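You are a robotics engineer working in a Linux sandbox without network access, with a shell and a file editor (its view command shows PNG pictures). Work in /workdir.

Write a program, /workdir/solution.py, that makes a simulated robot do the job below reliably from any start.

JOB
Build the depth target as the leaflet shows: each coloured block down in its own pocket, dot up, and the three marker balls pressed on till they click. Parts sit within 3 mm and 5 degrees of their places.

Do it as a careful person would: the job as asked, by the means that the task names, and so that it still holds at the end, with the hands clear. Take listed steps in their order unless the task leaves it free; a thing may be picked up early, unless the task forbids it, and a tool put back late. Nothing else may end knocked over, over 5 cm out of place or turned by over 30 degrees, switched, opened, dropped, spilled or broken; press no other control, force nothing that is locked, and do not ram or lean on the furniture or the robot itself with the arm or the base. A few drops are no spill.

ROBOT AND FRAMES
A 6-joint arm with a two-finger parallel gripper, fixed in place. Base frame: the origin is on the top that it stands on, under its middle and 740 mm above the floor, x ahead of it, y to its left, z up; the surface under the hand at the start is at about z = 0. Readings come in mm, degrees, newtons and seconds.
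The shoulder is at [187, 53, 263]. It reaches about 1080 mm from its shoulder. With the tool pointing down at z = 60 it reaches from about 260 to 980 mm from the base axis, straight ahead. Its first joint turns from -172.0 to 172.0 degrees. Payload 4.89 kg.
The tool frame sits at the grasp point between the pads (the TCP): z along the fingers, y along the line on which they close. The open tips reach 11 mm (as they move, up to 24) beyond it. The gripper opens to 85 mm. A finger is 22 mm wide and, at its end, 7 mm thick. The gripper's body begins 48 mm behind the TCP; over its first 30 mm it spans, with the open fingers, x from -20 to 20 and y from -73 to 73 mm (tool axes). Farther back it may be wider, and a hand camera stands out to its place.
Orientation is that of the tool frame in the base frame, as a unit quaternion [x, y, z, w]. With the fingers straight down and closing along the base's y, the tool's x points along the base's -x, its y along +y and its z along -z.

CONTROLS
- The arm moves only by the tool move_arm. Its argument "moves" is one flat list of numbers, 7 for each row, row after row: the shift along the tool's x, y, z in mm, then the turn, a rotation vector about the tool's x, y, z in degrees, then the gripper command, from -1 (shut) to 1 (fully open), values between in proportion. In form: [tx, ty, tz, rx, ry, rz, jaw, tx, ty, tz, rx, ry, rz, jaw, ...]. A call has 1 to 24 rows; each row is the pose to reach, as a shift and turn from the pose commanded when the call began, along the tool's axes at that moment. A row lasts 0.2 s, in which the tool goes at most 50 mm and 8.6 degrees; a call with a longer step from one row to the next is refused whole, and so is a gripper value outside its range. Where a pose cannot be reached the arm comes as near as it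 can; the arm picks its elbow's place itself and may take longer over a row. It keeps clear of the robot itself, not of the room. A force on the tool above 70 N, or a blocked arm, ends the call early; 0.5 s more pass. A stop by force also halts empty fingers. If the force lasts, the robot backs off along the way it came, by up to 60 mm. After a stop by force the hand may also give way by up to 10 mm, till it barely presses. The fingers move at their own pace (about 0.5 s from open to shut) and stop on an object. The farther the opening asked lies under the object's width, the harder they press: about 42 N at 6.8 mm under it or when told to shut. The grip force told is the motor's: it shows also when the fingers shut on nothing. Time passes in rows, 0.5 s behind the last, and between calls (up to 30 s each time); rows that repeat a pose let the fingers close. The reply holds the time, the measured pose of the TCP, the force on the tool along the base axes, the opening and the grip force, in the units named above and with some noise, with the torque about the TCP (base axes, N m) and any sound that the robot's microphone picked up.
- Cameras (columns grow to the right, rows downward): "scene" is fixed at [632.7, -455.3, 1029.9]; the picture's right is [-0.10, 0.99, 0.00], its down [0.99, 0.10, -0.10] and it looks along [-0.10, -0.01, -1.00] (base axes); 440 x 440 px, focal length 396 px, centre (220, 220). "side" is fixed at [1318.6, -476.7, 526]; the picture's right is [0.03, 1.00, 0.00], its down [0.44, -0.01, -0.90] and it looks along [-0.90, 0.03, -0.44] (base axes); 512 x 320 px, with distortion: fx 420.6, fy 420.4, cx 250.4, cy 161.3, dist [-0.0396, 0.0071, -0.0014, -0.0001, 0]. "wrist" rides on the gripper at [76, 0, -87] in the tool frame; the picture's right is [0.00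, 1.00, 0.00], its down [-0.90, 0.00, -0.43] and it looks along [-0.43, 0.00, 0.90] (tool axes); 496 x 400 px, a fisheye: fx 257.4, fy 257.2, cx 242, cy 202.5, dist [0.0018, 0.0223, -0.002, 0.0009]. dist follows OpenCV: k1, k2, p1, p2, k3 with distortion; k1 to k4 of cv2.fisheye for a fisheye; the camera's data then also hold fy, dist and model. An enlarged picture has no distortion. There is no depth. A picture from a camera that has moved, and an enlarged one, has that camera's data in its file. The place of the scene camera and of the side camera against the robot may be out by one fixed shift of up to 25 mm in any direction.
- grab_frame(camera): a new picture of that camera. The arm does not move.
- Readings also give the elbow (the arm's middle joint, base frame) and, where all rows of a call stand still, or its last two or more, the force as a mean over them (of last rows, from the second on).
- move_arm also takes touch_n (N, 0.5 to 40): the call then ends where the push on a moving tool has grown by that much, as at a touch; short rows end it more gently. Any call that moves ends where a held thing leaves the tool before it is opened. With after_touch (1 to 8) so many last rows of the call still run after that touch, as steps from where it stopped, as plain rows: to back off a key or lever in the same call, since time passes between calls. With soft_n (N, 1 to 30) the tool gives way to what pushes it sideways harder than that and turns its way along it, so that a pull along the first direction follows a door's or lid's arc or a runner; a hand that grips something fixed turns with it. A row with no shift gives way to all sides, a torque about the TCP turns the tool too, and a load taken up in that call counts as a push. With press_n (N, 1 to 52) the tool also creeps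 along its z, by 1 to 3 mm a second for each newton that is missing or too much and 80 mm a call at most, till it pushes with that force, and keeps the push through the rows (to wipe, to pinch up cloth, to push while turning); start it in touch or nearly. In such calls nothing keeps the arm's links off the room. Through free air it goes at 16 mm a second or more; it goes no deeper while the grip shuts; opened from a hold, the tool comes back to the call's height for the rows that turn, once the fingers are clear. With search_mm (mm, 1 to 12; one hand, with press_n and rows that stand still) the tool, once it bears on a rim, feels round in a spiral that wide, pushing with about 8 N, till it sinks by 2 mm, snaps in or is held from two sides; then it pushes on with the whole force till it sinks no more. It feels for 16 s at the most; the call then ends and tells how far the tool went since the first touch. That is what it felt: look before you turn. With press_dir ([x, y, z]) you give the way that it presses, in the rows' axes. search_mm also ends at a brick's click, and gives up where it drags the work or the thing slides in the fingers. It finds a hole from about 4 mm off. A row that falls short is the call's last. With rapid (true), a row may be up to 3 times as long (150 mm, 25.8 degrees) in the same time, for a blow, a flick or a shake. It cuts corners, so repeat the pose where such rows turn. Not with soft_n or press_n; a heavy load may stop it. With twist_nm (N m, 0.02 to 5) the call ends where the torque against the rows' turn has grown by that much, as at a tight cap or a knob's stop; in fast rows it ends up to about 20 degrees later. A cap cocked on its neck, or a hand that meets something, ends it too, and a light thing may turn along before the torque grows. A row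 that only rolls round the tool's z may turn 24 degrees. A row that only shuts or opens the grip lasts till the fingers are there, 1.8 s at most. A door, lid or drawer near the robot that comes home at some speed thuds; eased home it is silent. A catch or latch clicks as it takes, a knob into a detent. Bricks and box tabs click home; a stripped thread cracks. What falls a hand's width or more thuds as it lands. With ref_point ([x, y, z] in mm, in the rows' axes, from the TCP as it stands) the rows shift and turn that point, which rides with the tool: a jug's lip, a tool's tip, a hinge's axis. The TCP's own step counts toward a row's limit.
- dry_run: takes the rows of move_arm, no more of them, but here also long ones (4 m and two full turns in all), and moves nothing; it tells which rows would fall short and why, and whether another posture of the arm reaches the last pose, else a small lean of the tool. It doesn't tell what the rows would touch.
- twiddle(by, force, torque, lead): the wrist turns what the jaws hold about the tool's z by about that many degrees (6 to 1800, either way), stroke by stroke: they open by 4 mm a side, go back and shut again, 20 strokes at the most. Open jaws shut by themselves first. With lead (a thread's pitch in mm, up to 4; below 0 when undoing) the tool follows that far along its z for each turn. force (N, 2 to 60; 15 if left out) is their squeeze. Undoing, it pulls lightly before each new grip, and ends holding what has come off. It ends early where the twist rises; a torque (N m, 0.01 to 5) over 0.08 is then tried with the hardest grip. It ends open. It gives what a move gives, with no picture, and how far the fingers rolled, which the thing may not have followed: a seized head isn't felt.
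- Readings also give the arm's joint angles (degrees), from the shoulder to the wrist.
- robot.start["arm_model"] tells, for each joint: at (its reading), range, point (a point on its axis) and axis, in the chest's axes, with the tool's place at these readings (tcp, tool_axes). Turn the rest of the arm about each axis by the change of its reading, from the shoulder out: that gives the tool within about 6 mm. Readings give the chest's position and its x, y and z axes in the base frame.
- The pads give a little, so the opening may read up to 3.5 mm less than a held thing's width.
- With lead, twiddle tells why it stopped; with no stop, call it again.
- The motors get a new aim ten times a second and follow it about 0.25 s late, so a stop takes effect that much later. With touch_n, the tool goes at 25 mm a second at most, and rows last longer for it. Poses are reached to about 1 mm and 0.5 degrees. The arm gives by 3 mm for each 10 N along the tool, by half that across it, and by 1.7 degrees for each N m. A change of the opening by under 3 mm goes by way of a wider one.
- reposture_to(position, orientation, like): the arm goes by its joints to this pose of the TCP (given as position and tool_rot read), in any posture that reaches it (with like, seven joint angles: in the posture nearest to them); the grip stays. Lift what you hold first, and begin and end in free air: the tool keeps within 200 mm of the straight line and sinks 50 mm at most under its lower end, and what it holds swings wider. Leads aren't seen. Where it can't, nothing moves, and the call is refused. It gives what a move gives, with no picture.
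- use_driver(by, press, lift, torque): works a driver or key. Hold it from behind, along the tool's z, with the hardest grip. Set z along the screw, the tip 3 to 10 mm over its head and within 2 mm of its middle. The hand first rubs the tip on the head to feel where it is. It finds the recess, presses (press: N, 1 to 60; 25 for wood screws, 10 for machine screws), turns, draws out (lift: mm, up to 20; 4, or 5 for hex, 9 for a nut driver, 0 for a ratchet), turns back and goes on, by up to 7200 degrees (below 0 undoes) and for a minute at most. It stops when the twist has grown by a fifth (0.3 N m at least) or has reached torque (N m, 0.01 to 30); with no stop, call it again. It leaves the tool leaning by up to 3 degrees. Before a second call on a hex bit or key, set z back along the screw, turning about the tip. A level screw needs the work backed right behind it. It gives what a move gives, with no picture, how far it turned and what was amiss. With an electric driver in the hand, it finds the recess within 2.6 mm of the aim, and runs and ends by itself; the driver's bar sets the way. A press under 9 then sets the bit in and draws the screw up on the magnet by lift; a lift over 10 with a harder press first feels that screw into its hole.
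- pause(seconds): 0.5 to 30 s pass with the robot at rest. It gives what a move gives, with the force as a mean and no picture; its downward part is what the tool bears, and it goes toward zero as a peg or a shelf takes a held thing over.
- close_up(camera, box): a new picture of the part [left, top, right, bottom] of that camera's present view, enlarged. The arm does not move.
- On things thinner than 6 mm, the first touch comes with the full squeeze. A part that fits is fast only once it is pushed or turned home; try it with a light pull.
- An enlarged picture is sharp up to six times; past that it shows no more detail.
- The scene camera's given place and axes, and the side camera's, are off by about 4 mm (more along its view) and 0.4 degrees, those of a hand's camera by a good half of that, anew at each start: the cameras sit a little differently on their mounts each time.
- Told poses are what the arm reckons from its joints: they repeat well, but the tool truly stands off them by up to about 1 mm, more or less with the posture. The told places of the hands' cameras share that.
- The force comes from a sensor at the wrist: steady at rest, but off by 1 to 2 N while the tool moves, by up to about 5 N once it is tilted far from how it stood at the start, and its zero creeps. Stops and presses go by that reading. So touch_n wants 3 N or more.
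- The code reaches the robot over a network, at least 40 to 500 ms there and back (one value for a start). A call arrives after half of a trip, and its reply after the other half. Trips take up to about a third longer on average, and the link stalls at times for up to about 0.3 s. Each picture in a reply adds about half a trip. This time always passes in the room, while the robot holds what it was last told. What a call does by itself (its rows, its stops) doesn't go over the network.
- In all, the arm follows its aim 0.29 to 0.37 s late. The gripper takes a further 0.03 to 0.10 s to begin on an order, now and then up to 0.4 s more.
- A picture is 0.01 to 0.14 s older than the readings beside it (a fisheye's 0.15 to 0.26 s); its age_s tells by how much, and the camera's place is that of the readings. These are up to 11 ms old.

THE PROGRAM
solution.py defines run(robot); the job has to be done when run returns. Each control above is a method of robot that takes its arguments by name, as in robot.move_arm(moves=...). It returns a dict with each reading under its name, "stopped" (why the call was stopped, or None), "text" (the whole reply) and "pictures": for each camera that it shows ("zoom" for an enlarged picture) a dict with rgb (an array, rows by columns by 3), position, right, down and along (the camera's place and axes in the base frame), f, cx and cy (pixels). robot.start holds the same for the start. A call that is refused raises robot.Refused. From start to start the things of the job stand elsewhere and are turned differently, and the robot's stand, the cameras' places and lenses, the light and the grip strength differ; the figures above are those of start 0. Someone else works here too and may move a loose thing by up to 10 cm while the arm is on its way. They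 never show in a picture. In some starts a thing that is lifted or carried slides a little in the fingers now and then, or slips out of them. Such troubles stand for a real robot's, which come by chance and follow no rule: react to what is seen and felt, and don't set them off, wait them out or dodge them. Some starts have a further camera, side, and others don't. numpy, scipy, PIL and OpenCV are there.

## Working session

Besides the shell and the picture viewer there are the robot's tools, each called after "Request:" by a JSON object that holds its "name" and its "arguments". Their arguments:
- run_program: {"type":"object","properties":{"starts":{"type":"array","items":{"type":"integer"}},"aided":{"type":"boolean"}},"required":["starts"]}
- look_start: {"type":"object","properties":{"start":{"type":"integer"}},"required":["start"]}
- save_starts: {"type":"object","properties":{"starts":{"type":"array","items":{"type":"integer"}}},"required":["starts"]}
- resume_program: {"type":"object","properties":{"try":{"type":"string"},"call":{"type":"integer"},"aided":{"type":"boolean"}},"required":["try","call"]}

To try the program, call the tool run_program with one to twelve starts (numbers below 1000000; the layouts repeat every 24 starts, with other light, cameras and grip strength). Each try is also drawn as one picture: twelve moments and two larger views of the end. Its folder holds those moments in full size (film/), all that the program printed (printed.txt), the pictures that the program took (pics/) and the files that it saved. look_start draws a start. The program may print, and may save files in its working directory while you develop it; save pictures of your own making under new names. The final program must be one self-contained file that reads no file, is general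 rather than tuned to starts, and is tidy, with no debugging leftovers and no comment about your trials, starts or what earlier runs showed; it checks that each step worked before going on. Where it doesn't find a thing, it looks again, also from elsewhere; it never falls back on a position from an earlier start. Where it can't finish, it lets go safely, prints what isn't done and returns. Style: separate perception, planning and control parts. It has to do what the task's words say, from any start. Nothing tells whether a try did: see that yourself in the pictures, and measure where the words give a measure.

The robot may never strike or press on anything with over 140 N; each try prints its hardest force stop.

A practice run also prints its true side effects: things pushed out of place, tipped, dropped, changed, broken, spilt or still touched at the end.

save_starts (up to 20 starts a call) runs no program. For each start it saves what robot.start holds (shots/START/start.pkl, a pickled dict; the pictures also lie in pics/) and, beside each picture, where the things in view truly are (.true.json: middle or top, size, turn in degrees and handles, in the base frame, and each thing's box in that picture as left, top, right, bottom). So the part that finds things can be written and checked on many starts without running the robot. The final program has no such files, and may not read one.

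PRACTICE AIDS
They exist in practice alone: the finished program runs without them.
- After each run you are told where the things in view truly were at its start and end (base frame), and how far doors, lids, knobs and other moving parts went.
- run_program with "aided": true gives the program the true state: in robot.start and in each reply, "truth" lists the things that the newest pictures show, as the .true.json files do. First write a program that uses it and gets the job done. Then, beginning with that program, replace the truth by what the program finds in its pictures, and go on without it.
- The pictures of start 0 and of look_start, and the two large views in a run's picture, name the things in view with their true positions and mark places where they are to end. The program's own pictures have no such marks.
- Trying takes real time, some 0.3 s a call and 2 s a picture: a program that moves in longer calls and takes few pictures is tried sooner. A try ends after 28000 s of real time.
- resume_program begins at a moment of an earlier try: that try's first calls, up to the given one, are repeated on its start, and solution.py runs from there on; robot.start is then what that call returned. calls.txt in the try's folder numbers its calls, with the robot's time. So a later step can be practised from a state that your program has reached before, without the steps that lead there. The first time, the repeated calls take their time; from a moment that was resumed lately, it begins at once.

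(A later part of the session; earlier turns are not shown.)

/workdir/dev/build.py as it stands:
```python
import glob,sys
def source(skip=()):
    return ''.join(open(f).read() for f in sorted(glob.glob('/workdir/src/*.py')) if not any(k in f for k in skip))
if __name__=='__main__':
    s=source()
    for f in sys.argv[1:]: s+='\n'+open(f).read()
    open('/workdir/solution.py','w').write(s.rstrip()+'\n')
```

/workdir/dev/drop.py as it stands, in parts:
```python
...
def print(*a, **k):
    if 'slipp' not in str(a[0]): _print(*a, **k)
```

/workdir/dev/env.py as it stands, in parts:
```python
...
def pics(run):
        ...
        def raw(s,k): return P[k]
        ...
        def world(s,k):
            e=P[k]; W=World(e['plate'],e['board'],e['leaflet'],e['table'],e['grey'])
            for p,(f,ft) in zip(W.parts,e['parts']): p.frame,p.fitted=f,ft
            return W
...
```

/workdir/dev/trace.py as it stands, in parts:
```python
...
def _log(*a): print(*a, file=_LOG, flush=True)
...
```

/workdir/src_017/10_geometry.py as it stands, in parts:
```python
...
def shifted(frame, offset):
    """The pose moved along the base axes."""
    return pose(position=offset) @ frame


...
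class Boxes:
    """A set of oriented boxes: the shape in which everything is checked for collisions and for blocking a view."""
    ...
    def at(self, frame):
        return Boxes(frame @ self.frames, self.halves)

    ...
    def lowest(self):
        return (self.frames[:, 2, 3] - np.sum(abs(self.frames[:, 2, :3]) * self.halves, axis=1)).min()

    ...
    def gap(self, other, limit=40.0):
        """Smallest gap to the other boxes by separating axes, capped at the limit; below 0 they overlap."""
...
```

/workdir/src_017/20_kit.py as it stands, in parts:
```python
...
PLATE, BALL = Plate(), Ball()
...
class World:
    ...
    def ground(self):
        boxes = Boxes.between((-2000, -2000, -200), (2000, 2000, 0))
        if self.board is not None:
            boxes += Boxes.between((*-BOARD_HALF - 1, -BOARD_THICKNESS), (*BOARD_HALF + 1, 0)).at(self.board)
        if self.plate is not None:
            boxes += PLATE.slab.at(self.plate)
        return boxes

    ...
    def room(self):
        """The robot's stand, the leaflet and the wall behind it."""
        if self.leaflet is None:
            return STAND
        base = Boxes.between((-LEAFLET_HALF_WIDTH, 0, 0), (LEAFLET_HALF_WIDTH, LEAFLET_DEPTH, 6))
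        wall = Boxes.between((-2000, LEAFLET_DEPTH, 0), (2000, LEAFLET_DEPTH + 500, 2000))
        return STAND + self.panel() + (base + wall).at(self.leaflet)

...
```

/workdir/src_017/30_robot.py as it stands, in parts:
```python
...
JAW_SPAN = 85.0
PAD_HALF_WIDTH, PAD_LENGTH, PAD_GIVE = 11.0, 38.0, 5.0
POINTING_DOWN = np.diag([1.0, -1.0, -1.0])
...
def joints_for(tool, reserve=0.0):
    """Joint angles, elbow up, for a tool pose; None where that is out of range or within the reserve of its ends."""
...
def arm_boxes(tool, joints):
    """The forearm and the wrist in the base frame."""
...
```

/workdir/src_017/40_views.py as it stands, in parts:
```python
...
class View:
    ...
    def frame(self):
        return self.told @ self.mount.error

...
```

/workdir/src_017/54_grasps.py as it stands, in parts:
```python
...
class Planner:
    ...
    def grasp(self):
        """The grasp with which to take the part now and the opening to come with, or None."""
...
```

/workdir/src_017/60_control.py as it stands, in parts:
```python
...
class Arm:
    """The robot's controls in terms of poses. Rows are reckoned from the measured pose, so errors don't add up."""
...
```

View /workdir/m.png

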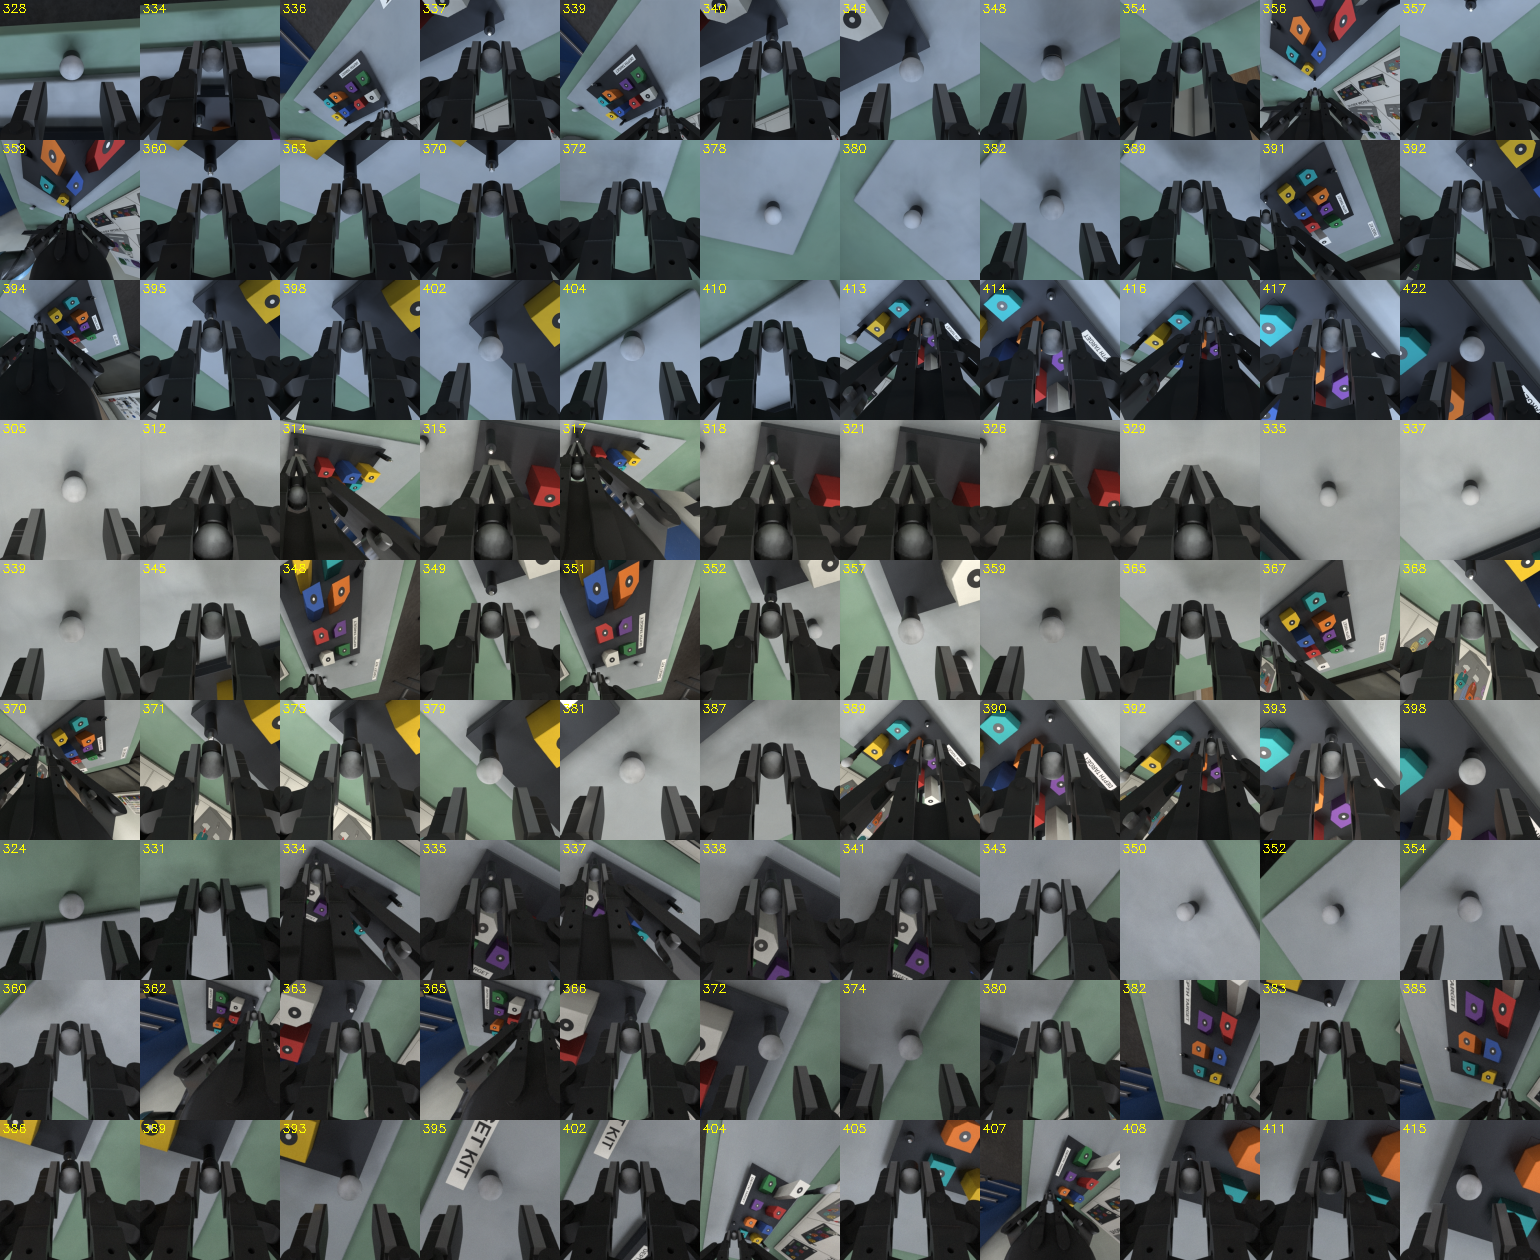

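```bash
cd /workdir && grep -n "calibrate" runs/018_start107/log.txt runs/016_start59/log.txt | cut -c1-200; awk '/^advance ball for the tall/{f=1} f' runs/018_start107/log.txt | grep -v '^ *\. #' | grep "refit\|fit_held\|_press\|stopped\|=> -\?[0-9]" | cut -c1-200 | head -40; cat > /tmp/a.py <<'E'
import cv2,numpy as np
fs=['017_start107/pics/%d_zoom.png'%k for k in (357,359,360,363,370)]+['017_start111/pics/%d_zoom.png'%k for k in (305,312,321,329,335)]
ims=[cv2.resize(cv2.imread('runs/'+f),(320,320),interpolation=cv2.INTER_AREA) for f in fs]
ims=[np.uint8(255*(im/255.)**0.6) for im in ims]
cv2.imwrite('m.png',np.vstack([np.hstack(ims[:5]),np.hstack(ims[5:])]))
E
python /tmp/a.py; grep -n close_up runs/017_start111/calls.txt | tail -38 | head -5; cat runs/017_start111/pics/312_zoom.json | head -c 600
```

```text
runs/018_start107/log.txt:23:  calibrate [524.3 -427.6 25.1 yaw131.5 lean0.7] (v7 v8 v9) -> Fit(0.98 [523.1 -427.6 28.0 yaw131.5 lean0.3]) 0.2s
runs/016_start59/log.txt:23:  calibrate [526.8 -426.5 27.7 yaw131.3 lean0.9] (v7 v8 v9) -> Fit(0.99 [525.1 -427.5 28.0 yaw131.5 lean0.3]) 0.1s
    fit_held grey [614.2 -283.4 58.6 yaw34.4 lean179.4] [-2.7 -0.4 10.4 yaw-140.0 lean179.9] (v109) -> Fit(0.87 [612.1 -285.3 48.2 yaw173.7 lean1.3]) 0.2s
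    refit_plate [522.7 -428.2 28.5 yaw131.7 lean0.1] (v110) -> Fit(0.99 [523.0 -427.8 27.9 yaw131.5 lean0.3]) 0.0s
    fit_held grey [536.9 -564.3 138.7 yaw12.7 lean179.4] [-2.7 0.3 10.5 yaw-139.2 lean179.3] (v111) -> Fit(0.90 [534.5 -565.7 129.3 yaw151.6 lean0.5]) 0.2s
  _press_ball [-110.0 83.0 61.5 yaw20.0 lean0.0]
    refit_plate [523.0 -427.8 27.9 yaw131.5 lean0.3] (v112) -> Fit(0.98 [523.1 -427.4 27.8 yaw131.5 lean0.3]) 0.1s
    fit_held grey [535.9 -563.5 118.4 yaw12.7 lean178.7] [-2.7 0.8 9.3 yaw-138.9 lean179.0] (v113) -> Fit(0.91 [533.6 -564.6 108.3 yaw151.1 lean0.6]) 0.2s
    * #289 t618 rows13 {'touch_n': 5} [535.8, -563.8, 100.3] F [-0.2, -0.8, 0.6] w 18.9 32.3 stopped in row 12: the force on the tool changed by as much  {'heard': 'snap'}
    fit_held grey [666.4 -753.0 71.1 yaw87.8 lean158.9] [-0.1 -0.2 12.8 yaw-80.4 lean160.3] (v116) -> Fit(0.91 [666.6 -757.8 59.4 yaw168.2 lean3.8]) 0.2s
    refit_plate [523.1 -427.4 27.8 yaw131.5 lean0.3] (v117) -> Fit(0.99 [523.0 -428.2 28.3 yaw131.5 lean0.2]) 0.0s
    fit_held grey [391.2 -401.1 140.9 yaw-29.3 lean162.9] [-0.2 0.3 12.7 yaw-81.2 lean162.5] (v118) -> Fit(0.90 [387.3 -399.5 127.5 yaw52.7 lean3.1]) 0.2s
  _press_ball [110.0 83.0 46.5 yaw-80.0 lean0.0]
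    refit_plate [523.0 -428.2 28.3 yaw131.5 lean0.2] (v119) -> Fit(1.00 [522.6 -428.0 28.2 yaw131.5 lean0.3]) 0.0s
    fit_held grey [392.3 -402.3 106.2 yaw-30.8 lean160.1] [-0.1 0.1 14.1 yaw-82.4 lean159.9] (v120) -> Fit(0.93 [388.1 -400.5 93.8 yaw52.2 lean1.0]) 0.2s
    * #309 t651 rows13 {'touch_n': 5} [390.9, -402.1, 93.7] F [0.2, 0.9, 1.2] w 18.9 32.0 stopped in row 7: the force on the tool changed by as much a 
      fit_held grey [390.9 -402.1 93.7 yaw-31.3 lean161.0] [-0.1 0.3 13.2 yaw-83.4 lean161.0] (v121) -> Fit(0.90 [387.0 -400.4 81.2 yaw51.6 lean0.1]) 0.2s
      => 6.91
    * #311 t654 rows6 {'press_n': 9, 'search_mm': 4} [390.7, -401.9, 87.3] F [-2.33, 3.73, 5.58] w 18.9 31.7 stopped in row 6: it sank and bears again, or is held from t {'the tool went since the firs
    fit_held grey [400.8 -185.6 68.3 yaw-26.3 lean179.6] [0.7 0.2 11.0 yaw20.0 lean179.8] (v124) -> Fit(0.96 [401.2 -186.2 57.6 yaw-47.1 lean1.5]) 0.2s
    refit_plate [522.6 -428.0 28.2 yaw131.5 lean0.3] (v125) -> Fit(0.98 [522.4 -427.7 28.0 yaw131.5 lean0.2]) 0.1s
    fit_held grey [544.8 -327.1 139.6 yaw-27.6 lean178.5] [0.6 0.4 10.7 yaw20.7 lean178.9] (v126) -> Fit(0.90 [545.4 -327.9 129.1 yaw-48.7 lean0.3]) 0.3s
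  _press_ball [60.0 -83.0 31.5 yaw180.0 lean0.0]
    refit_plate [522.4 -427.7 28.0 yaw131.5 lean0.2] (v127) -> Fit(0.97 [522.3 -427.3 28.1 yaw131.5 lean0.2]) 0.1s
    fit_held grey [544.7 -326.8 88.8 yaw-27.6 lean178.5] [0.6 0.3 10.5 yaw21.1 lean178.5] (v128) -> Fit(0.88 [545.3 -327.5 78.8 yaw-49.4 lean0.3]) 0.3s
    * #330 t684 rows13 {'touch_n': 5} [543.9, -326.7, 71.4] F [1.9, 0.2, 0.8] w 18.9 32.1 stopped in row 11: the force on the tool changed by as much  {'heard': 'snap'}
  refit_plate [522.3 -427.3 28.1 yaw131.5 lean0.2] (v130 v131 v132) -> Fit(0.98 [523.1 -427.5 28.1 yaw131.5 lean0.3]) 0.2s
262:262 491.1 s close_up
265:265 494.6 s close_up
267:267 498.5 s close_up
273:273 506.2 s close_up
275:275 510.4 s close_up
{"position": [544.3, -223.9, 153.6], "right": [-0.9985, 0.053, 0.013], "down": [0.0532, 0.8928, 0.4474], "along": [0.0122, 0.4474, -0.8943], "f": 574.6, "cx": 244.8, "cy": 95.8, "age_s": 0.187}
```

View /workdir/m.png

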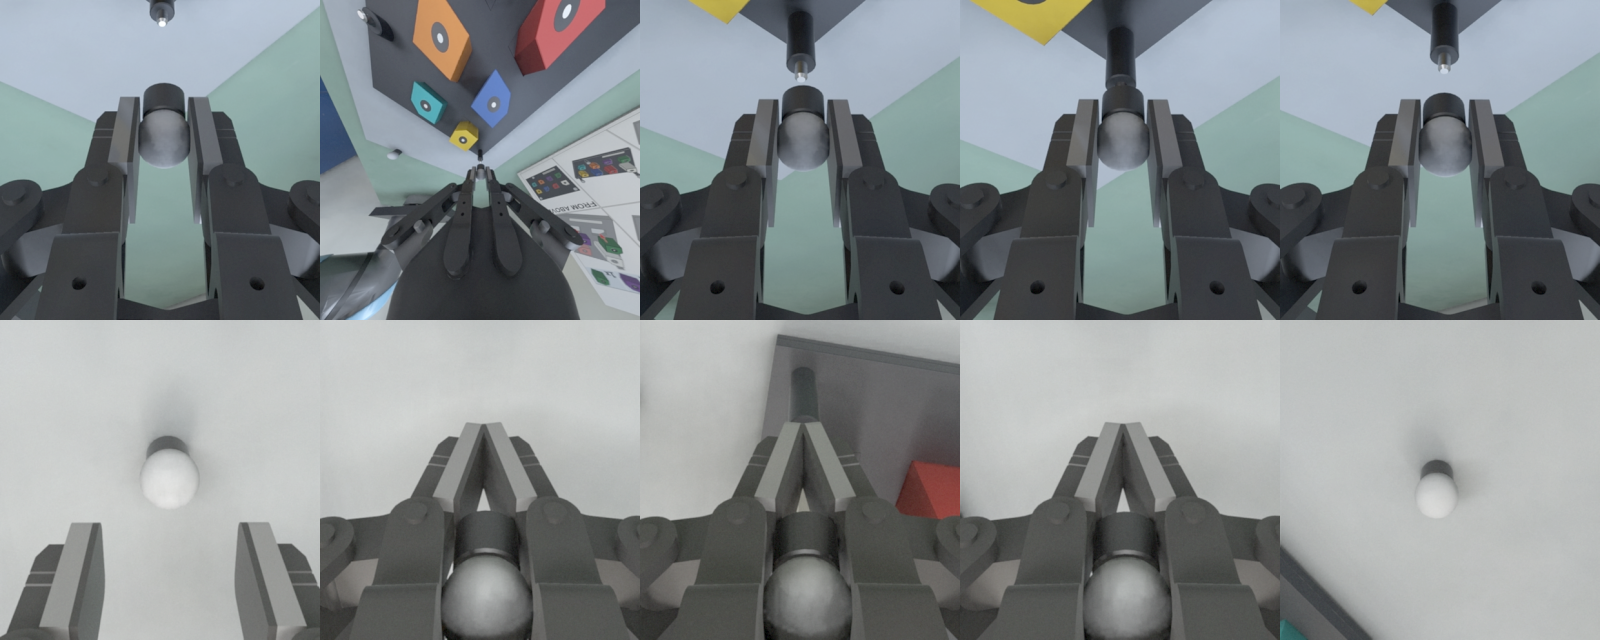

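```bash
cd /workdir && cat > solution.py <<'E'
import cv2
def run(robot):
    def show(tag, r): print(tag, r['time_s'], r['position'], r['contact_force'], r['grip_width'], r['grip_force'], r.get('heard'), r.get('stopped'))
    show('start', robot.start)
    robot.close_up(camera='wrist', box=[150, 120, 350, 320])
    show('close', robot.move_arm(moves=[0, 0, 0, 0, 0, 0, -1] * 2))
    robot.close_up(camera='wrist', box=[150, 120, 350, 320])
    show('lift', robot.move_arm(moves=[0, 0, -10, 0, 0, 0, -1, 0, 0, -20, 0, 0, 0, -1, 0, 0, -30, 0, 0, 0, -1, 0, 0, -30, 0, 0, 0, -1]))
    robot.close_up(camera='wrist', box=[150, 120, 350, 320])
E
```

```text
(no output)
```

Request:
{"name": "resume_program", "arguments": {"try": "017_start111", "call": 270}}

```text
start 111: the program ran to its end; ended at 506 s after 5 calls; force stops 0; side effects: target ball2 is still touched; picture: runs/019_start111/film.png
truly, at the start (base frame, mm): target plate middle [769.0, -134.0, 45.0], turned -180.0 degrees; white block middle [924.0, -297.0, 33.0], turned 51.0 degrees; red block middle [561.0, 46.0, 37.0], turned -1.0 degrees; blue block middle [447.0, -301.0, 15.0], turned 145.0 degrees; yellow block middle [1025.0, -153.0, 34.0], turned 149.0 degrees; green block middle [500.0, -87.0, 28.0], turned 148.0 degrees; purple block middle [947.0, -3.0, 22.0], turned 165.0 degrees; orange block middle [1003.0, -283.0, 21.0], turned -141.0 degrees; teal block middle [682.0, -275.0, 15.0], turned 111.0 degrees; marker ball middle [931.0, -56.0, 24.0], turned -162.0 degrees; marker ball middle [968.0, -184.0, 24.0], turned -80.0 degrees; marker ball middle [547.0, -147.0, 24.0], turned -72.0 degrees; leaflet middle [685.0, -438.0, 133.0], turned -179.0 degrees
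truly, at the end (base frame, mm): target plate middle [769.0, -134.0, 45.0], turned -180.0 degrees; white block middle [858.0, -164.0, 51.0], turned -180.0 degrees; red block middle [799.0, -164.0, 45.0], turned 90.0 degrees; blue block middle [739.0, -165.0, 48.0], turned -90.0 degrees; yellow block middle [679.0, -165.0, 42.0], turned 0.0 degrees; green block middle [858.0, -104.0, 36.0], turned -90.0 degrees; purple block middle [799.0, -105.0, 30.0], turned -180.0 degrees; orange block middle [738.0, -105.0, 39.0], turned 0.0 degrees; teal block middle [679.0, -104.0, 33.0], turned 90.0 degrees; marker ball middle [931.0, -56.0, 24.0], turned -162.0 degrees; marker ball middle [968.0, -184.0, 24.0], turned -80.0 degrees; marker ball middle [548.0, -147.0, 97.0], turned -76.0 degrees; target kit board middle [769.0, -94.0, 5.0], turned -180.0 degrees; leaflet middle [685.0, -438.0, 133.0], turned -179.0 degrees
start 503.4 [547.6, -146.6, 38.7] [0.3, 0.7, -0.7] 32.8 0.1 None None
close 504.8 [547.6, -146.6, 38.7] [0.3, 1.2, -0.9] 18.8 33.3 None None
lift 506.4 [547.4, -146.6, 68.5] [0.6, 1.0, -1.8] 14.0 26.6 None None
```

Request:
{"name": "resume_program", "arguments": {"try": "017_start111", "call": 271}}

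```text
start 111: the program ran to its end; ended at 508 s after 5 calls; force stops 0; side effects: target ball2 is still touched; picture: runs/020_start111/film.png
truly, at the start (base frame, mm): target plate middle [769.0, -134.0, 45.0], turned -180.0 degrees; white block middle [924.0, -297.0, 33.0], turned 51.0 degrees; red block middle [561.0, 46.0, 37.0], turned -1.0 degrees; blue block middle [447.0, -301.0, 15.0], turned 145.0 degrees; yellow block middle [1025.0, -153.0, 34.0], turned 149.0 degrees; green block middle [500.0, -87.0, 28.0], turned 148.0 degrees; purple block middle [947.0, -3.0, 22.0], turned 165.0 degrees; orange block middle [1003.0, -283.0, 21.0], turned -141.0 degrees; teal block middle [682.0, -275.0, 15.0], turned 111.0 degrees; marker ball middle [931.0, -56.0, 24.0], turned -162.0 degrees; marker ball middle [968.0, -184.0, 24.0], turned -80.0 degrees; marker ball middle [547.0, -147.0, 24.0], turned -72.0 degrees; leaflet middle [685.0, -438.0, 133.0], turned -179.0 degrees
truly, at the end (base frame, mm): target plate middle [769.0, -134.0, 45.0], turned -180.0 degrees; white block middle [858.0, -164.0, 51.0], turned -180.0 degrees; red block middle [799.0, -164.0, 45.0], turned 90.0 degrees; blue block middle [739.0, -165.0, 48.0], turned -90.0 degrees; yellow block middle [679.0, -165.0, 42.0], turned 0.0 degrees; green block middle [858.0, -104.0, 36.0], turned -90.0 degrees; purple block middle [799.0, -105.0, 30.0], turned -180.0 degrees; orange block middle [738.0, -105.0, 39.0], turned 0.0 degrees; teal block middle [679.0, -104.0, 33.0], turned 90.0 degrees; marker ball middle [931.0, -56.0, 24.0], turned -162.0 degrees; marker ball middle [968.0, -184.0, 24.0], turned -80.0 degrees; marker ball middle [547.0,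 -147.0, 54.0], turned -72.0 degrees; target kit board middle [769.0, -94.0, 5.0], turned -180.0 degrees; leaflet middle [685.0, -438.0, 133.0], turned -179.0 degrees
start 504.7 [547.6, -146.6, 38.7] [0.5, 1.3, -1.2] 18.8 32.4 None None
close 505.9 [547.6, -146.6, 38.7] [0.5, 1.2, -1.0] 18.8 32.8 None None
lift 507.5 [547.5, -146.5, 68.4] [0.4, 1.0, -1.5] 18.8 32.5 None None
```

```bash
cd /workdir && cp dev/solution_clean_017.py solution.py; ls -d runs/019* runs/020*
```

```text
runs/019_start111
runs/020_start111
```

```bash
cd /workdir && cmp solution.py dev/solution_clean_017.py && python - <<'E'
import re,glob,collections
c=collections.Counter()
for f in sorted(glob.glob('/workdir/runs/01[0-8]_*/log.txt')):
    L=open(f).read().split('\n'); part=''
    for k,l in enumerate(L):
        if l.strip().startswith('_pick ') and 'TROUBLE' not in l: part=l.strip()[6:]; c['picks '+('ball' if 'ball' in part else 'block')]+=1
        if re.match(r'(advance|recover) TROUBLE it (slipped|is slipping|turned)',l) and not any('DROP' in x for x in L[k-6:k]):
            c[('ball' if 'ball' in part else 'block')+' '+l[16:30]]+=1
            if 'ball' in part: print(f,k,l)
        if re.search(r' w 14\.\d [1-9]',l): print(f,k,part,l[:110]); print('\n'.join(x[:130] for x in L[k+1:k+4]))
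print(c)
E
```

```text
/workdir/runs/014_start1/log.txt 804 advance TROUBLE it slipped out of the fingers
Counter({'picks block': 749, 'picks ball': 295, 'block it slipped out': 10, 'ball it slipped out': 1})
```

```bash
cd /workdir && sed -n 790,822p runs/014_start1/log.txt | cut -c1-170; grep -H " w 1[34]\.[0-9] [1-9]" runs/01[0-8]_*/log.txt | cut -c1-160; grep -c "slipped" runs/01[0-2]_*/printed.txt | grep -v ":0" | tr '\n' ' '
```

```text
    confirm ball for the tall post
      fit_shape grey [525.5 -62.5 19.3 yaw45.4 lean81.8] (v170) (2 1.50 1 1) (1 1 0.30 1 1) -> Fit(0.90 [525.7 -62.6 18.6 yaw44.5 lean81.3]) 0.0s
      => True
    . #457 t819 rows2  [549.9, -37.2, 66.7] F [2.5, 2.4, -0.6] w 32.8 0.0  
    * #458 t821 rows7 {'touch_n': 5} [535.8, -53.1, 43.6] F [2.6, 3.5, -0.6] w 32.8 0.1  
    * #459 t822 rows5 {'touch_n': 4} [531.5, -57.2, 37.0] F [2.3, 2.7, 0.2] w 32.8 0.1  
    . #460 t824 rows2  [531.5, -57.2, 37.0] F [2.29, 2.9, -0.23] w 18.8 32.9  
    . #461 t825 rows4  [531.0, -56.5, 67.0] F [1.8, 2.5, -0.6] w 18.8 32.9  
    fit_held grey [531.0 -56.5 67.0 yaw-134.7 lean138.7] [-6.2 0.4 19.1 yaw-179.9 lean140.0] (v171) -> Fit(0.86 [525.0 -62.8 48.1 yaw48.0 lean84.6]) 0.2s
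    => True
  _carry_to_seat ball for the tall post
  _set_down ball for the tall post
    plan.resting_place Grasp(w19 slant43.3 hold0.24 at [-6.  -0.1 19.9]) -> [533.1 -62.2 28.5 yaw-120.0 lean0.0] 0.1s
    * #463 t828 rows24  [534.0, -54.4, 139.6] F [2.8, 2.9, -0.4] w 0.0 26.4 stopped in row 11: the held thing left the tool; the command 
  _set_down TROUBLE it slipped out of the fingers
advance TROUBLE it slipped out of the fingers
recover 
  . #464 t829 rows3  [534.2, -54.7, 139.7] F [2.75, 2.98, -1.06] w 0.0 26.5  
  . #465 t831 rows5  [555.8, -29.7, 177.4] F [1.8, 2.3, -0.7] w 0.0 26.6  
  find ball for the tall post
    . #466 t834 rows9  [603.0, 5.6, 258.2] F [1.74, 1.85, -0.55] w 0.0 26.4  
    . #468 t836 rows8  [603.1, -80.7, 267.9] F [1.1, 1.41, 0.08] w 0.0 26.4  
    _try_places ball for the tall post (v172 v173) [530.6 -64.6  25. ] ()
      candidates grey (v172 v173) [530.6 -64.6  25. ] -> ([530.6 -60.8  22. ] [696.4 -89.1  99.7] [666.9 -48.6  99.9] [ 658.6 -108.5   74.7] [653.8 -91.   99.8]) 0.2s
      recognise grey [530.6 -60.8  22. ] (v172 v173) -> Fit(0.75 [530.4 -60.7 18.8 yaw-136.6 lean84.5]) 0.3s
      inspect ball for the tall post [530.4 -60.7  18.8]
        . #470 t839 rows8  [607.4, -86.5, 131.2] F [0.9, 0.5, 0.9] w 0.0 26.3  
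        recognise grey [530.4 -60.7  18.8] (v174) -> Fit(0.95 [529.4 -57.9 13.8 yaw-136.4 lean84.1]) 0.2s
        . #472 t843 rows18  [614.5, -7.7, 112.9] F [2.4, 2.9, -0.1] w 0.0 26.5  
        recognise grey [529.4 -57.9  13.8] (v174 v175) -> Fit(0.87 [530.6 -60.8 19.0 yaw-135.7 lean82.5]) 0.3s
        => True
      => True
advance ball for the tall post
runs/014_start1/log.txt:    . #611 t1083 rows4  [713.5, -228.5, 58.8] F [0.9, 0.6, -0.5] w 13.6 27.1  
runs/010_start1/printed.txt:2 runs/010_start7/printed.txt:1 runs/011_start14/printed.txt:2 runs/012_start12/printed.txt:1 runs/012_start20/printed.txt:1 runs/012_start22/printed.txt:4 runs/012_start5/printed.txt:1 runs/012_start9/printed.txt:2 
```

```bash
cd /workdir && n=$(grep -n "#611 " runs/014_start1/log.txt | cut -d: -f1); sed -n "$((n-4)),$((n+40))p" runs/014_start1/log.txt | cut -c1-180
```

```text
    . #607 t1077 rows2  [713.2, -228.4, 67.9] F [1.5, 1.0, 1.1] w 32.8 0.1  
    * #608 t1079 rows7 {'touch_n': 5} [713.1, -228.3, 35.7] F [1.0, 0.6, 0.6] w 32.8 0.0  
    * #609 t1080 rows4 {'touch_n': 4} [713.8, -228.8, 29.2] F [1.3, 0.2, 0.2] w 32.8 0.0  
    . #610 t1082 rows2  [713.8, -228.7, 29.2] F [1.2, 0.37, 0.53] w 18.8 32.4  
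    . #611 t1083 rows4  [713.5, -228.5, 58.8] F [0.9, 0.6, -0.5] w 13.6 27.1  
    fit_held grey [713.5 -228.5 58.8 yaw-81.2 lean179.6] [-0.3 0.5 11.3 yaw-79.5 lean179.7] (v215) -> Fit(0.45 [712.6 -228.3 50.1 yaw-1.7 lean2.5]) 0.2s
    => True
  _carry_to_seat ball for the short post
    * #613 t1087 rows14  [818.5, -166.7, 136.8] F [0.78, 0.71, 0.19] w 27.2 0.1  {'heard': 'thud'}
DROP ball for the short post [ 63. -83. 109.]
    . #614 t1089 rows4  [818.5, -166.7, 136.7] F [0.86, 1.04, 0.24] w 0.0 24.3  
  _carry_to_seat TROUBLE it slipped out of the fingers
advance TROUBLE it slipped out of the fingers
recover 
  . #615 t1090 rows3  [818.5, -166.7, 136.7] F [1.09, 1.1, 0.15] w 0.0 24.0  
  . #616 t1092 rows5  [820.0, -167.8, 187.2] F [1.3, 0.7, 0.5] w 0.0 23.5  
  find ball for the short post
    . #617 t1094 rows11  [821.2, -140.1, 277.4] F [1.02, 0.82, -0.24] w 0.0 24.1  
    . #619 t1097 rows9  [816.7, -164.9, 278.9] F [1.67, 0.49, -0.03] w 0.0 23.9  
    _try_places ball for the short post (v216 v217) [ 817.1 -166.4   25. ] ([ 815.7 -166.3   59.6])
      candidates grey (v216 v217) [ 817.1 -166.4   25. ] -> ([ 693.4 -226.4   22. ] [ 746.2 -129.3  100.3] [792.2 -58.7 100.3] [ 741.3 -120.5   75.3] [ 696.3 -123.6  100.4]) 0.2s
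      recognise grey [ 815.7 -166.3   59.6] (v216 v217) -> Fit(0.39 [817.9 -169.1 70.5 yaw-101.4 lean11.6]) 0.3s
      recognise grey [ 693.4 -226.4   22. ] (v216 v217) -> Fit(0.70 [689.7 -226.7 11.7 yaw27.1 lean77.3]) 0.3s
      inspect ball for the short post [ 689.7 -226.7   11.7]
        . #621 t1100 rows8  [721.9, -214.9, 146.4] F [1.3, 0.97, 0.22] w 0.0 23.5  
        recognise grey [ 689.7 -226.7   11.7] (v218) -> Fit(0.91 [688.3 -227.3 7.1 yaw27.1 lean80.7]) 0.2s
        . #623 t1105 rows18  [699.8, -260.1, 142.0] F [0.52, 0.01, 0.64] w 0.0 24.2  
        recognise grey [ 688.3 -227.3    7.1] (v218 v219) -> Fit(0.87 [689.0 -227.4 8.7 yaw27.8 lean81.5]) 0.3s
        => True
      => True
advance ball for the short post
  _pick ball for the short post
    choose_grasp ball for the short post [699.8 -260.1 142.0 yaw-148.3 lean160.6] -> (Grasp(w19 slant40.0 hold0.24 at [-6.   0.  19.4]) 33.00) 1.1s
    . #625 t1110 rows16  [725.6, -208.1, 64.8] F [2.1, 3.2, -0.2] w 32.8 0.0  
    confirm ball for the short post
      fit_shape grey [689.0 -227.4 8.7 yaw27.8 lean81.5] (v220) (2 1.50 1 1) (1 1 0.30 1 1) -> Fit(0.89 [689.3 -227.7 8.1 yaw27.1 lean81.1]) 0.0s
      => True
    . #627 t1111 rows2  [718.8, -210.4, 57.0] F [2.3, 3.0, -0.1] w 32.8 0.2  
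    * #628 t1114 rows7 {'touch_n': 5} [701.7, -221.8, 33.0] F [3.3, 2.3, 0.6] w 32.8 0.1  
    * #629 t1115 rows5 {'touch_n': 4} [696.7, -223.7, 26.5] F [2.5, 3.5, 0.5] w 32.8 0.1  
    . #630 t1116 rows2  [696.7, -223.7, 26.4] F [2.4, 3.11, -0.29] w 18.8 33.3  
    . #631 t1118 rows4  [696.4, -223.6, 56.1] F [2.4, 3.1, -0.2] w 18.8 32.8  
    fit_held grey [696.4 -223.6 56.1 yaw-151.4 lean138.9] [-5.7 0.0 19.3 yaw-179.8 lean140.0] (v221) -> Fit(0.89 [689.0 -227.8 37.9 yaw27.4 lean83.7]) 0.2s
    => True
  _carry_to_seat ball for the short post
```

```bash
cd /workdir && sed -i 's/PAD_GIVE = 11.0, 38.0, 5.0/PAD_GIVE = 11.0, 38.0, 4.0/' src/30_robot.py && cat > dev/slide.py <<'E'

_slid = set(); _f0 = Arm.follow
def _f1(self, legs):
    p = self.part
    if p is not None and self.grasp.hold and p not in _slid and self.world.parts.index(p) % 2 == 0:
        _STATE['n'] = _STATE.get('n', 0) + 1
        if _STATE['n'] % 3 != 1:
            _slid.add(p); self.grasp = replace(self.grasp, width=self.grasp.width + 6); _log('FAKE SLIDE', p.name)
    return _f0(self, legs)
Arm.follow = _f1
E
python dev/build.py dev/trace.py dev/slide.py
```

```text
(no output)
```

Request:
{"name": "run_program", "arguments": {"starts": [62,69,70]}}

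```text
start 62: the program ran to its end; ended at 917 s after 464 calls; force stops 0; side effects: none; picture: runs/021_start62/film.png
truly, at the start (base frame, mm): target plate middle [705.0, -179.0, 45.0], turned -83.0 degrees; white block middle [969.0, -262.0, 43.0], turned 72.0 degrees; red block middle [542.0, -61.0, 37.0], turned 22.0 degrees; blue block middle [628.0, 90.0, 16.0], turned 97.0 degrees; yellow block middle [1029.0, -139.0, 28.0], turned 42.0 degrees; green block middle [335.0, -2.0, 18.0], turned 18.0 degrees; purple block middle [872.0, -224.0, 22.0], turned 119.0 degrees; orange block middle [940.0, -173.0, 31.0], turned 133.0 degrees; teal block middle [546.0, -248.0, 25.0], turned 130.0 degrees; marker ball middle [866.0, 20.0, 24.0], turned -72.0 degrees; marker ball middle [466.0, 0.0, 24.0], turned -113.0 degrees; marker ball middle [917.0, -38.0, 24.0], turned -64.0 degrees; target kit board middle [694.0, -124.0, 5.0], turned -177.0 degrees
truly, at the end (base frame, mm): target plate middle [705.0, -179.0, 45.0], turned -83.0 degrees; white block middle [724.0, -87.0, 51.0], turned -83.0 degrees; red block middle [731.0, -146.0, 45.0], turned -173.0 degrees; blue block middle [738.0, -206.0, 48.0], turned 7.0 degrees; yellow block middle [747.0, -265.0, 42.0], turned 97.0 degrees; green block middle [664.0, -94.0, 36.0], turned 8.0 degrees; purple block middle [672.0, -153.0, 30.0], turned -83.0 degrees; orange block middle [679.0, -213.0, 39.0], turned 97.0 degrees; teal block middle [687.0, -272.0, 33.0], turned -173.0 degrees; marker ball middle [801.0, -278.0, 71.0], turned -101.0 degrees; marker ball middle [774.0, -60.0, 86.0], turned -88.0 degrees; marker ball middle [630.0, -249.0, 56.0], turned -95.0 degrees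; target kit board middle [694.0, -124.0, 5.0], turned -177.0 degrees; leaflet middle [750.0, -465.0, 133.0], turned 177.0 degrees
The red block: it is slipping between the fingers.
The yellow block: it is slipping between the fingers.
The purple block: it is slipping between the fingers.
The green block: it is no longer where it was.
The teal block: it is slipping between the fingers.
The ball for the tall post: it is slipping between the fingers.
The ball for the short post: it is slipping between the fingers.
All parts are fitted.

start 69: the program ran to its end; ended at 1007 s after 537 calls; force stops 0; side effects: none; picture: runs/021_start69/film.png
truly, at the start (base frame, mm): target plate middle [687.0, -210.0, 45.0], turned 164.0 degrees; white block middle [1037.0, -287.0, 16.0], turned 52.0 degrees; red block middle [311.0, -136.0, 27.0], turned 101.0 degrees; blue block middle [396.0, -142.0, 40.0], turned -145.0 degrees; yellow block middle [919.0, -294.0, 24.0], turned -63.0 degrees; green block middle [541.0, 35.0, 28.0], turned 5.0 degrees; purple block middle [660.0, 30.0, 22.0], turned 87.0 degrees; orange block middle [831.0, -10.0, 31.0], turned -130.0 degrees; teal block middle [330.0, -249.0, 15.0], turned 122.0 degrees; marker ball middle [1015.0, -100.0, 14.0], turned -73.0 degrees; marker ball middle [349.0, -16.0, 14.0], turned -39.0 degrees; marker ball middle [500.0, -297.0, 14.0], turned 106.0 degrees; target kit board middle [670.0, -95.0, 5.0], turned 180.0 degrees
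truly, at the end (base frame, mm): target plate middle [687.0, -210.0, 45.0], turned 164.0 degrees; white block middle [765.0, -264.0, 51.0], turned 163.0 degrees; red block middle [708.0, -247.0, 45.0], turned 74.0 degrees; blue block middle [650.0, -231.0, 48.0], turned -106.0 degrees; yellow block middle [593.0, -214.0, 42.0], turned -17.0 degrees; green block middle [782.0, -207.0, 36.0], turned -106.0 degrees; purple block middle [724.0, -190.0, 30.0], turned 163.0 degrees; orange block middle [666.0, -173.0, 39.0], turned -16.0 degrees; teal block middle [609.0, -156.0, 33.0], turned 74.0 degrees; marker ball middle [653.0, -114.0, 56.0], turned -88.0 degrees; marker ball middle [558.0, -259.0, 71.0], turned 1.0 degrees; marker ball middle [769.0, -321.0, 86.0], turned 137.0 degrees; target kit board middle [670.0, -95.0, 5.0], turned -180.0 degrees; leaflet middle [602.0, -469.0, 133.0], turned -179.0 degrees
The red block: it slipped out of the fingers.
The red block: it is no longer where it was.
The yellow block: it is slipping between the fingers.
The yellow block: it slipped out of the fingers.
The yellow block: the arm was stopped on its way: stopped in row 4: the held thing left the tool; the commanded pose is now the measured one.
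The purple block: it is slipping between the fingers.
The teal block: it is slipping between the fingers.
The ball for the tall post: it is slipping between the fingers.
The ball for the short post: it is slipping between the fingers.
All parts are fitted.

start 70: the program ran to its end; ended at 1070 s after 477 calls; force stops 0; side effects: none; picture: runs/021_start70/film.png
truly, at the start (base frame, mm): target plate middle [501.0, -375.0, 45.0], turned -36.0 degrees; white block middle [717.0, -691.0, 16.0], turned -148.0 degrees; red block middle [433.0, -119.0, 37.0], turned 85.0 degrees; blue block middle [591.0, -200.0, 40.0], turned 125.0 degrees; yellow block middle [661.0, -538.0, 34.0], turned -65.0 degrees; green block middle [531.0, -155.0, 28.0], turned 129.0 degrees; purple block middle [578.0, -550.0, 22.0], turned 77.0 degrees; orange block middle [791.0, -390.0, 31.0], turned -58.0 degrees; teal block middle [478.0, -52.0, 25.0], turned 153.0 degrees; marker ball middle [780.0, -476.0, 24.0], turned -47.0 degrees; marker ball middle [394.0, -35.0, 14.0], turned 161.0 degrees; marker ball middle [340.0, -154.0, 24.0], turned 4.0 degrees; target kit board middle [549.0, -328.0, 5.0], turned 135.0 degrees; leaflet middle [241.0, -508.0, 133.0], turned 144.0 degrees
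truly, at the end (base frame, mm): target plate middle [501.0, -375.0, 45.0], turned -36.0 degrees; white block middle [446.0, -298.0, 51.0], turned -36.0 degrees; red block middle [495.0, -333.0, 45.0], turned -126.0 degrees; blue block middle [543.0, -369.0, 48.0], turned 53.0 degrees; yellow block middle [592.0, -405.0, 42.0], turned 144.0 degrees; green block middle [411.0, -346.0, 36.0], turned 54.0 degrees; purple block middle [459.0, -382.0, 30.0], turned -36.0 degrees; orange block middle [508.0, -417.0, 39.0], turned 143.0 degrees; teal block middle [556.0, -452.0, 33.0], turned -126.0 degrees; marker ball middle [639.0, -373.0, 71.0], turned -58.0 degrees; marker ball middle [462.0, -243.0, 86.0], turned 148.0 degrees; marker ball middle [500.0, -478.0, 56.0], turned -29.0 degrees; target kit board middle [549.0, -328.0, 5.0], turned 135.0 degrees; leaflet middle [241.0, -508.0, 133.0], turned 144.0 degrees
The red block: it is slipping between the fingers.
The yellow block: it is slipping between the fingers.
The purple block: it is slipping between the fingers.
The teal block: it is slipping between the fingers.
The ball for the tall post: it is slipping between the fingers.
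The ball for the short post: it is slipping between the fingers.
All parts are fitted.
```

```bash
cd /workdir && n=$(grep -n "advance TROUBLE the arm was stopped\|recover TROUBLE the arm was stopped" runs/021_start69/log.txt | head -1 | cut -d: -f1); sed -n "$((n-12)),$((n+12))p" runs/021_start69/log.txt | cut -c1-190
```

```text
      fit_shape yellow [739.4 -43.8 33.9 yaw-63.3 lean0.1] (v86) (2 1.50 1 1) (1 1 0.30 1 1) -> Fit(0.97 [739.1 -43.5 33.6 yaw-63.2 lean0.1]) 0.0s
      => True
    * #246 t513 rows2  [739.4, -43.6, 89.2] F [0.1, 0.2, 0.3] w 46.0 0.0  {'hardest press of base, trunk or arm so far': '90 N', 'stops so far': 1}
    * #247 t515 rows7 {'touch_n': 5} [739.8, -43.6, 57.1] F [-0.1, 0.3, 0.9] w 46.0 0.1  {'hardest press of base, trunk or arm so far': '90 N', 'stops so far': 1}
    * #248 t516 rows4 {'touch_n': 4} [739.0, -42.9, 49.5] F [-0.2, 0.3, 0.5] w 46.0 0.0  {'hardest press of base, trunk or arm so far': '90 N', 'stops so far': 1}
    * #249 t518 rows2  [739.1, -42.9, 49.7] F [-0.53, 0.15, 2.04] w 32.0 34.6  {'hardest press of base, trunk or arm so far': '90 N', 'stops so far': 1}
    * #250 t520 rows4  [739.0, -44.5, 87.1] F [-5.1, -1.1, 17.7] w 0.0 25.1  {'hardest press of base, trunk or arm so far': '90 N', 'stops so far': 1}
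  _pick TROUBLE it slipped out of the fingers
advance TROUBLE it slipped out of the fingers
recover 
  * #251 t521 rows3  [739.0, -44.5, 86.9] F [-5.0, -1.37, 17.41] w 0.0 24.7  {'hardest press of base, trunk or arm so far': '90 N', 'stops so far': 1}
  * #252 t522 rows5  [738.7, -42.9, 96.0] F [0.3, -0.1, 0.6] w 0.0 25.3 stopped in row 4: the held thing left the tool; the commande {'hardest press of base, trunk or arm so far': '90 N', 's
recover TROUBLE the arm was stopped on its way: stopped in row 4: the held thing left the tool; the commanded pose is now the measured one
recover 
  * #253 t524 rows3  [738.8, -42.8, 95.4] F [-0.35, 0.09, 0.53] w 0.0 25.3  {'hardest press of base, trunk or arm so far': '90 N', 'stops so far': 1}
  * #254 t526 rows5  [738.8, -43.0, 145.9] F [-0.3, 0.2, -0.2] w 0.0 25.3  {'hardest press of base, trunk or arm so far': '90 N', 'stops so far': 1}
  find yellow block
    * #255 t528 rows9  [743.5, -17.9, 276.9] F [-0.44, 0.06, 0.21] w 0.0 25.1  {'hardest press of base, trunk or arm so far': '90 N', 'stops so far': 1}
    * #257 t531 rows9  [738.2, -43.8, 279.5] F [-0.1, 0.42, 0.29] w 0.0 24.4  {'hardest press of base, trunk or arm so far': '90 N', 'stops so far': 1}
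    _try_places yellow block (v87 v88) [739.1 -45.1  25. ] ()
      candidates yellow (v87 v88) [739.1 -45.1  25. ] -> ([739.1 -45.1  22. ]) 0.1s
      recognise yellow [739.1 -45.1  22. ] (v87 v88) -> Fit(0.95 [740.3 -43.2 33.5 yaw-62.8 lean0.1]) 0.8s
      inspect yellow block [740.3 -43.2  33.5]
        _look_anew yellow block [740.3 -43.2  33.5] () ()
          * #259 t534 rows8  [749.2, -58.0, 171.4] F [0.35, 0.2, 0.24] w 0.0 25.0  {'hardest press of base, trunk or arm so far': '90 N', 'stops so far': 1}
```

```bash
cd /workdir && grep -c "hardest press" runs/0*/log.txt | grep -v ":0" | tr '\n' ' '; echo; for f in $(grep -l "hardest press" runs/0*/log.txt); do echo $f; grep -o "so far': '[0-9]* N', 'stops so far': [0-9]*" $f | uniq | tr '\n' ';'; echo; done; n=$(grep -n "hardest press" runs/021_start69/log.txt | head -1 | cut -d: -f1); sed -n "$((n-8)),$((n+8))p" runs/021_start69/log.txt | cut -c1-260
```

```text
runs/021_start69/log.txt:232 
runs/021_start69/log.txt
so far': '90 N', 'stops so far': 1;
    => True
  _carry_to_seat white block
  _set_down white block
    plan.resting_place Grasp(w32 slant50.5 hold0.76 at [-0.   0.7 15. ]) -> [738.8 -42.7 43.0 yaw90.0 lean0.0] 0.1s
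    . #193 t415 rows24  [727.7, -43.3, 150.8] F [-0.4, 0.2, -2.1] w 32.0 34.4  
    . #194 t417 rows8  [727.0, -44.0, 82.0] F [-0.4, -0.4, -1.4] w 32.0 35.0  
    fit_held white [727.0 -44.0 82.0 yaw179.8 lean129.6] [-0.0 0.7 15.0 yaw90.0 lean129.5] (v72) -> Fit(0.77 [738.3 -44.0 72.3 yaw89.8 lean0.5]) 0.5s
    * #196 t419 rows3 {'touch_n': 5} [728.0, -43.2, 68.1] F [-0.4, 0.0, -1.7] w 32.0 34.8  
    * #197 t423 rows14 {'touch_n': 3} [733.5, -41.8, 72.7] F [-0.5, -0.3, -2.5] w 32.0 34.9 stopped in row 13: the arm was blocked (forearm on something {'the forearm leant on something, up to 90 N': '', 'hardest press of base, trunk or arm so far': '90 N', 's
    * #198 t424 rows2  [733.5, -41.8, 72.9] F [-0.54, -0.05, -1.84] w 39.2 0.0  {'hardest press of base, trunk or arm so far': '90 N', 'stops so far': 1}
    * #199 t426 rows5  [694.5, -42.0, 103.6] F [-0.3, -0.1, -1.4] w 39.2 0.0  {'hardest press of base, trunk or arm so far': '90 N', 'stops so far': 1}
    locate white block
      inspect white block [745.  -41.7  63.3]
        _look_anew white block [745.  -41.7  63.3] () ()
          * #200 t430 rows15  [721.9, -67.2, 198.2] F [-0.43, 0.14, -0.41] w 39.2 0.0  {'hardest press of base, trunk or arm so far': '90 N', 'stops so far': 1}
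          => True
        recognise white [745.  -41.7  63.3] (v73) -> Fit(0.75 [743.4 -42.5 43.1 yaw89.7 lean0.7]) 0.4s
```

```bash
cd /workdir && cat > /tmp/a.py <<'E'
exec(open('dev/env.py').read())
P=pics('021_start69'); W=P.world(72); tool=P.raw(72)['tool']
for dz in (0,-14,-26,-30):
    t=shifted(tool,dz*Z); j=joints_for(t); A=arm_boxes(t,j)
    print(dz,j, 'lowest',[round(Boxes(A.frames[i],A.halves[i]).lowest()) for i in range(4)])
    print('   ',{p.name[:12]:round(A.gap(p.shape.boxes.at(p.frame),60)) for p in W.parts if A.gap(p.shape.boxes.at(p.frame),60)<60},'posts',round(A.gap(sum(PLATE.posts,Boxes()).at(W.plate),100)),'room',round(A.gap(W.room(),100)),'ground',round(A.gap(W.ground(),100)))
print(A.frames[:,:3,3]); print([(p.name[:8],p.frame[:3,3].round()) for p in W.parts])
E
python /tmp/a.py; sed -n 195,198p runs/021_start69/calls.txt
cat > solution.py <<'E'
def run(robot):
    print({k: v for k, v in robot.start.items() if k in ('position', 'joint angles', 'elbow', 'tool_rot')})
    for c in ('scene', 'side'): robot.grab_frame(camera=c)
E
```

```text
0 [-21.08  48.41 119.92 216.92  74.45 -13.65] lowest [110, 102, 96, 159]
    {'blue block': 34, 'green block': 57} posts 100 room 100 ground 86
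-14 [-21.08  50.54 119.31 218.45  74.45 -13.65] lowest [97, 88, 82, 145]
    {'blue block': 23, 'green block': 49} posts 97 room 100 ground 72
-26 [-21.08  52.37 118.74 219.7   74.45 -13.65] lowest [86, 76, 70, 133]
    {'blue block': 14, 'green block': 41} posts 98 room 100 ground 60
-30 [-21.08  52.98 118.54 220.1   74.45 -13.65] lowest [82, 72, 66, 129]
    {'blue block': 11, 'green block': 39} posts 98 room 100 ground 56
[[ 406.12 -125.93  325.06]
 [ 455.95  -77.09  131.2 ]
 [ 509.65  -29.73  168.7 ]
 [ 542.43  -41.66  204.61]]
[('red bloc', array([ 707., -248.,   45.])), ('white bl', array([739., -43.,  25.])), ('yellow b', array([ 918., -295.,   24.])), ('blue blo', array([ 395., -143.,   40.])), ('purple b', array([660.,  29.,  22.])), ('green bl', array([541.,  34.,  27.])), ('teal blo', array([ 330., -250.,   15.])), ('orange b', array([831., -11.,  30.])), ('ball for', array([ 500., -298.,   18.])), ('ball for', array([349., -17.,  18.])), ('ball for', array([1014., -102.,   18.]))]
195 417.6 s close_up
196 419.4 s move_arm
197 423.2 s move_arm
198 424.5 s move_arm
```

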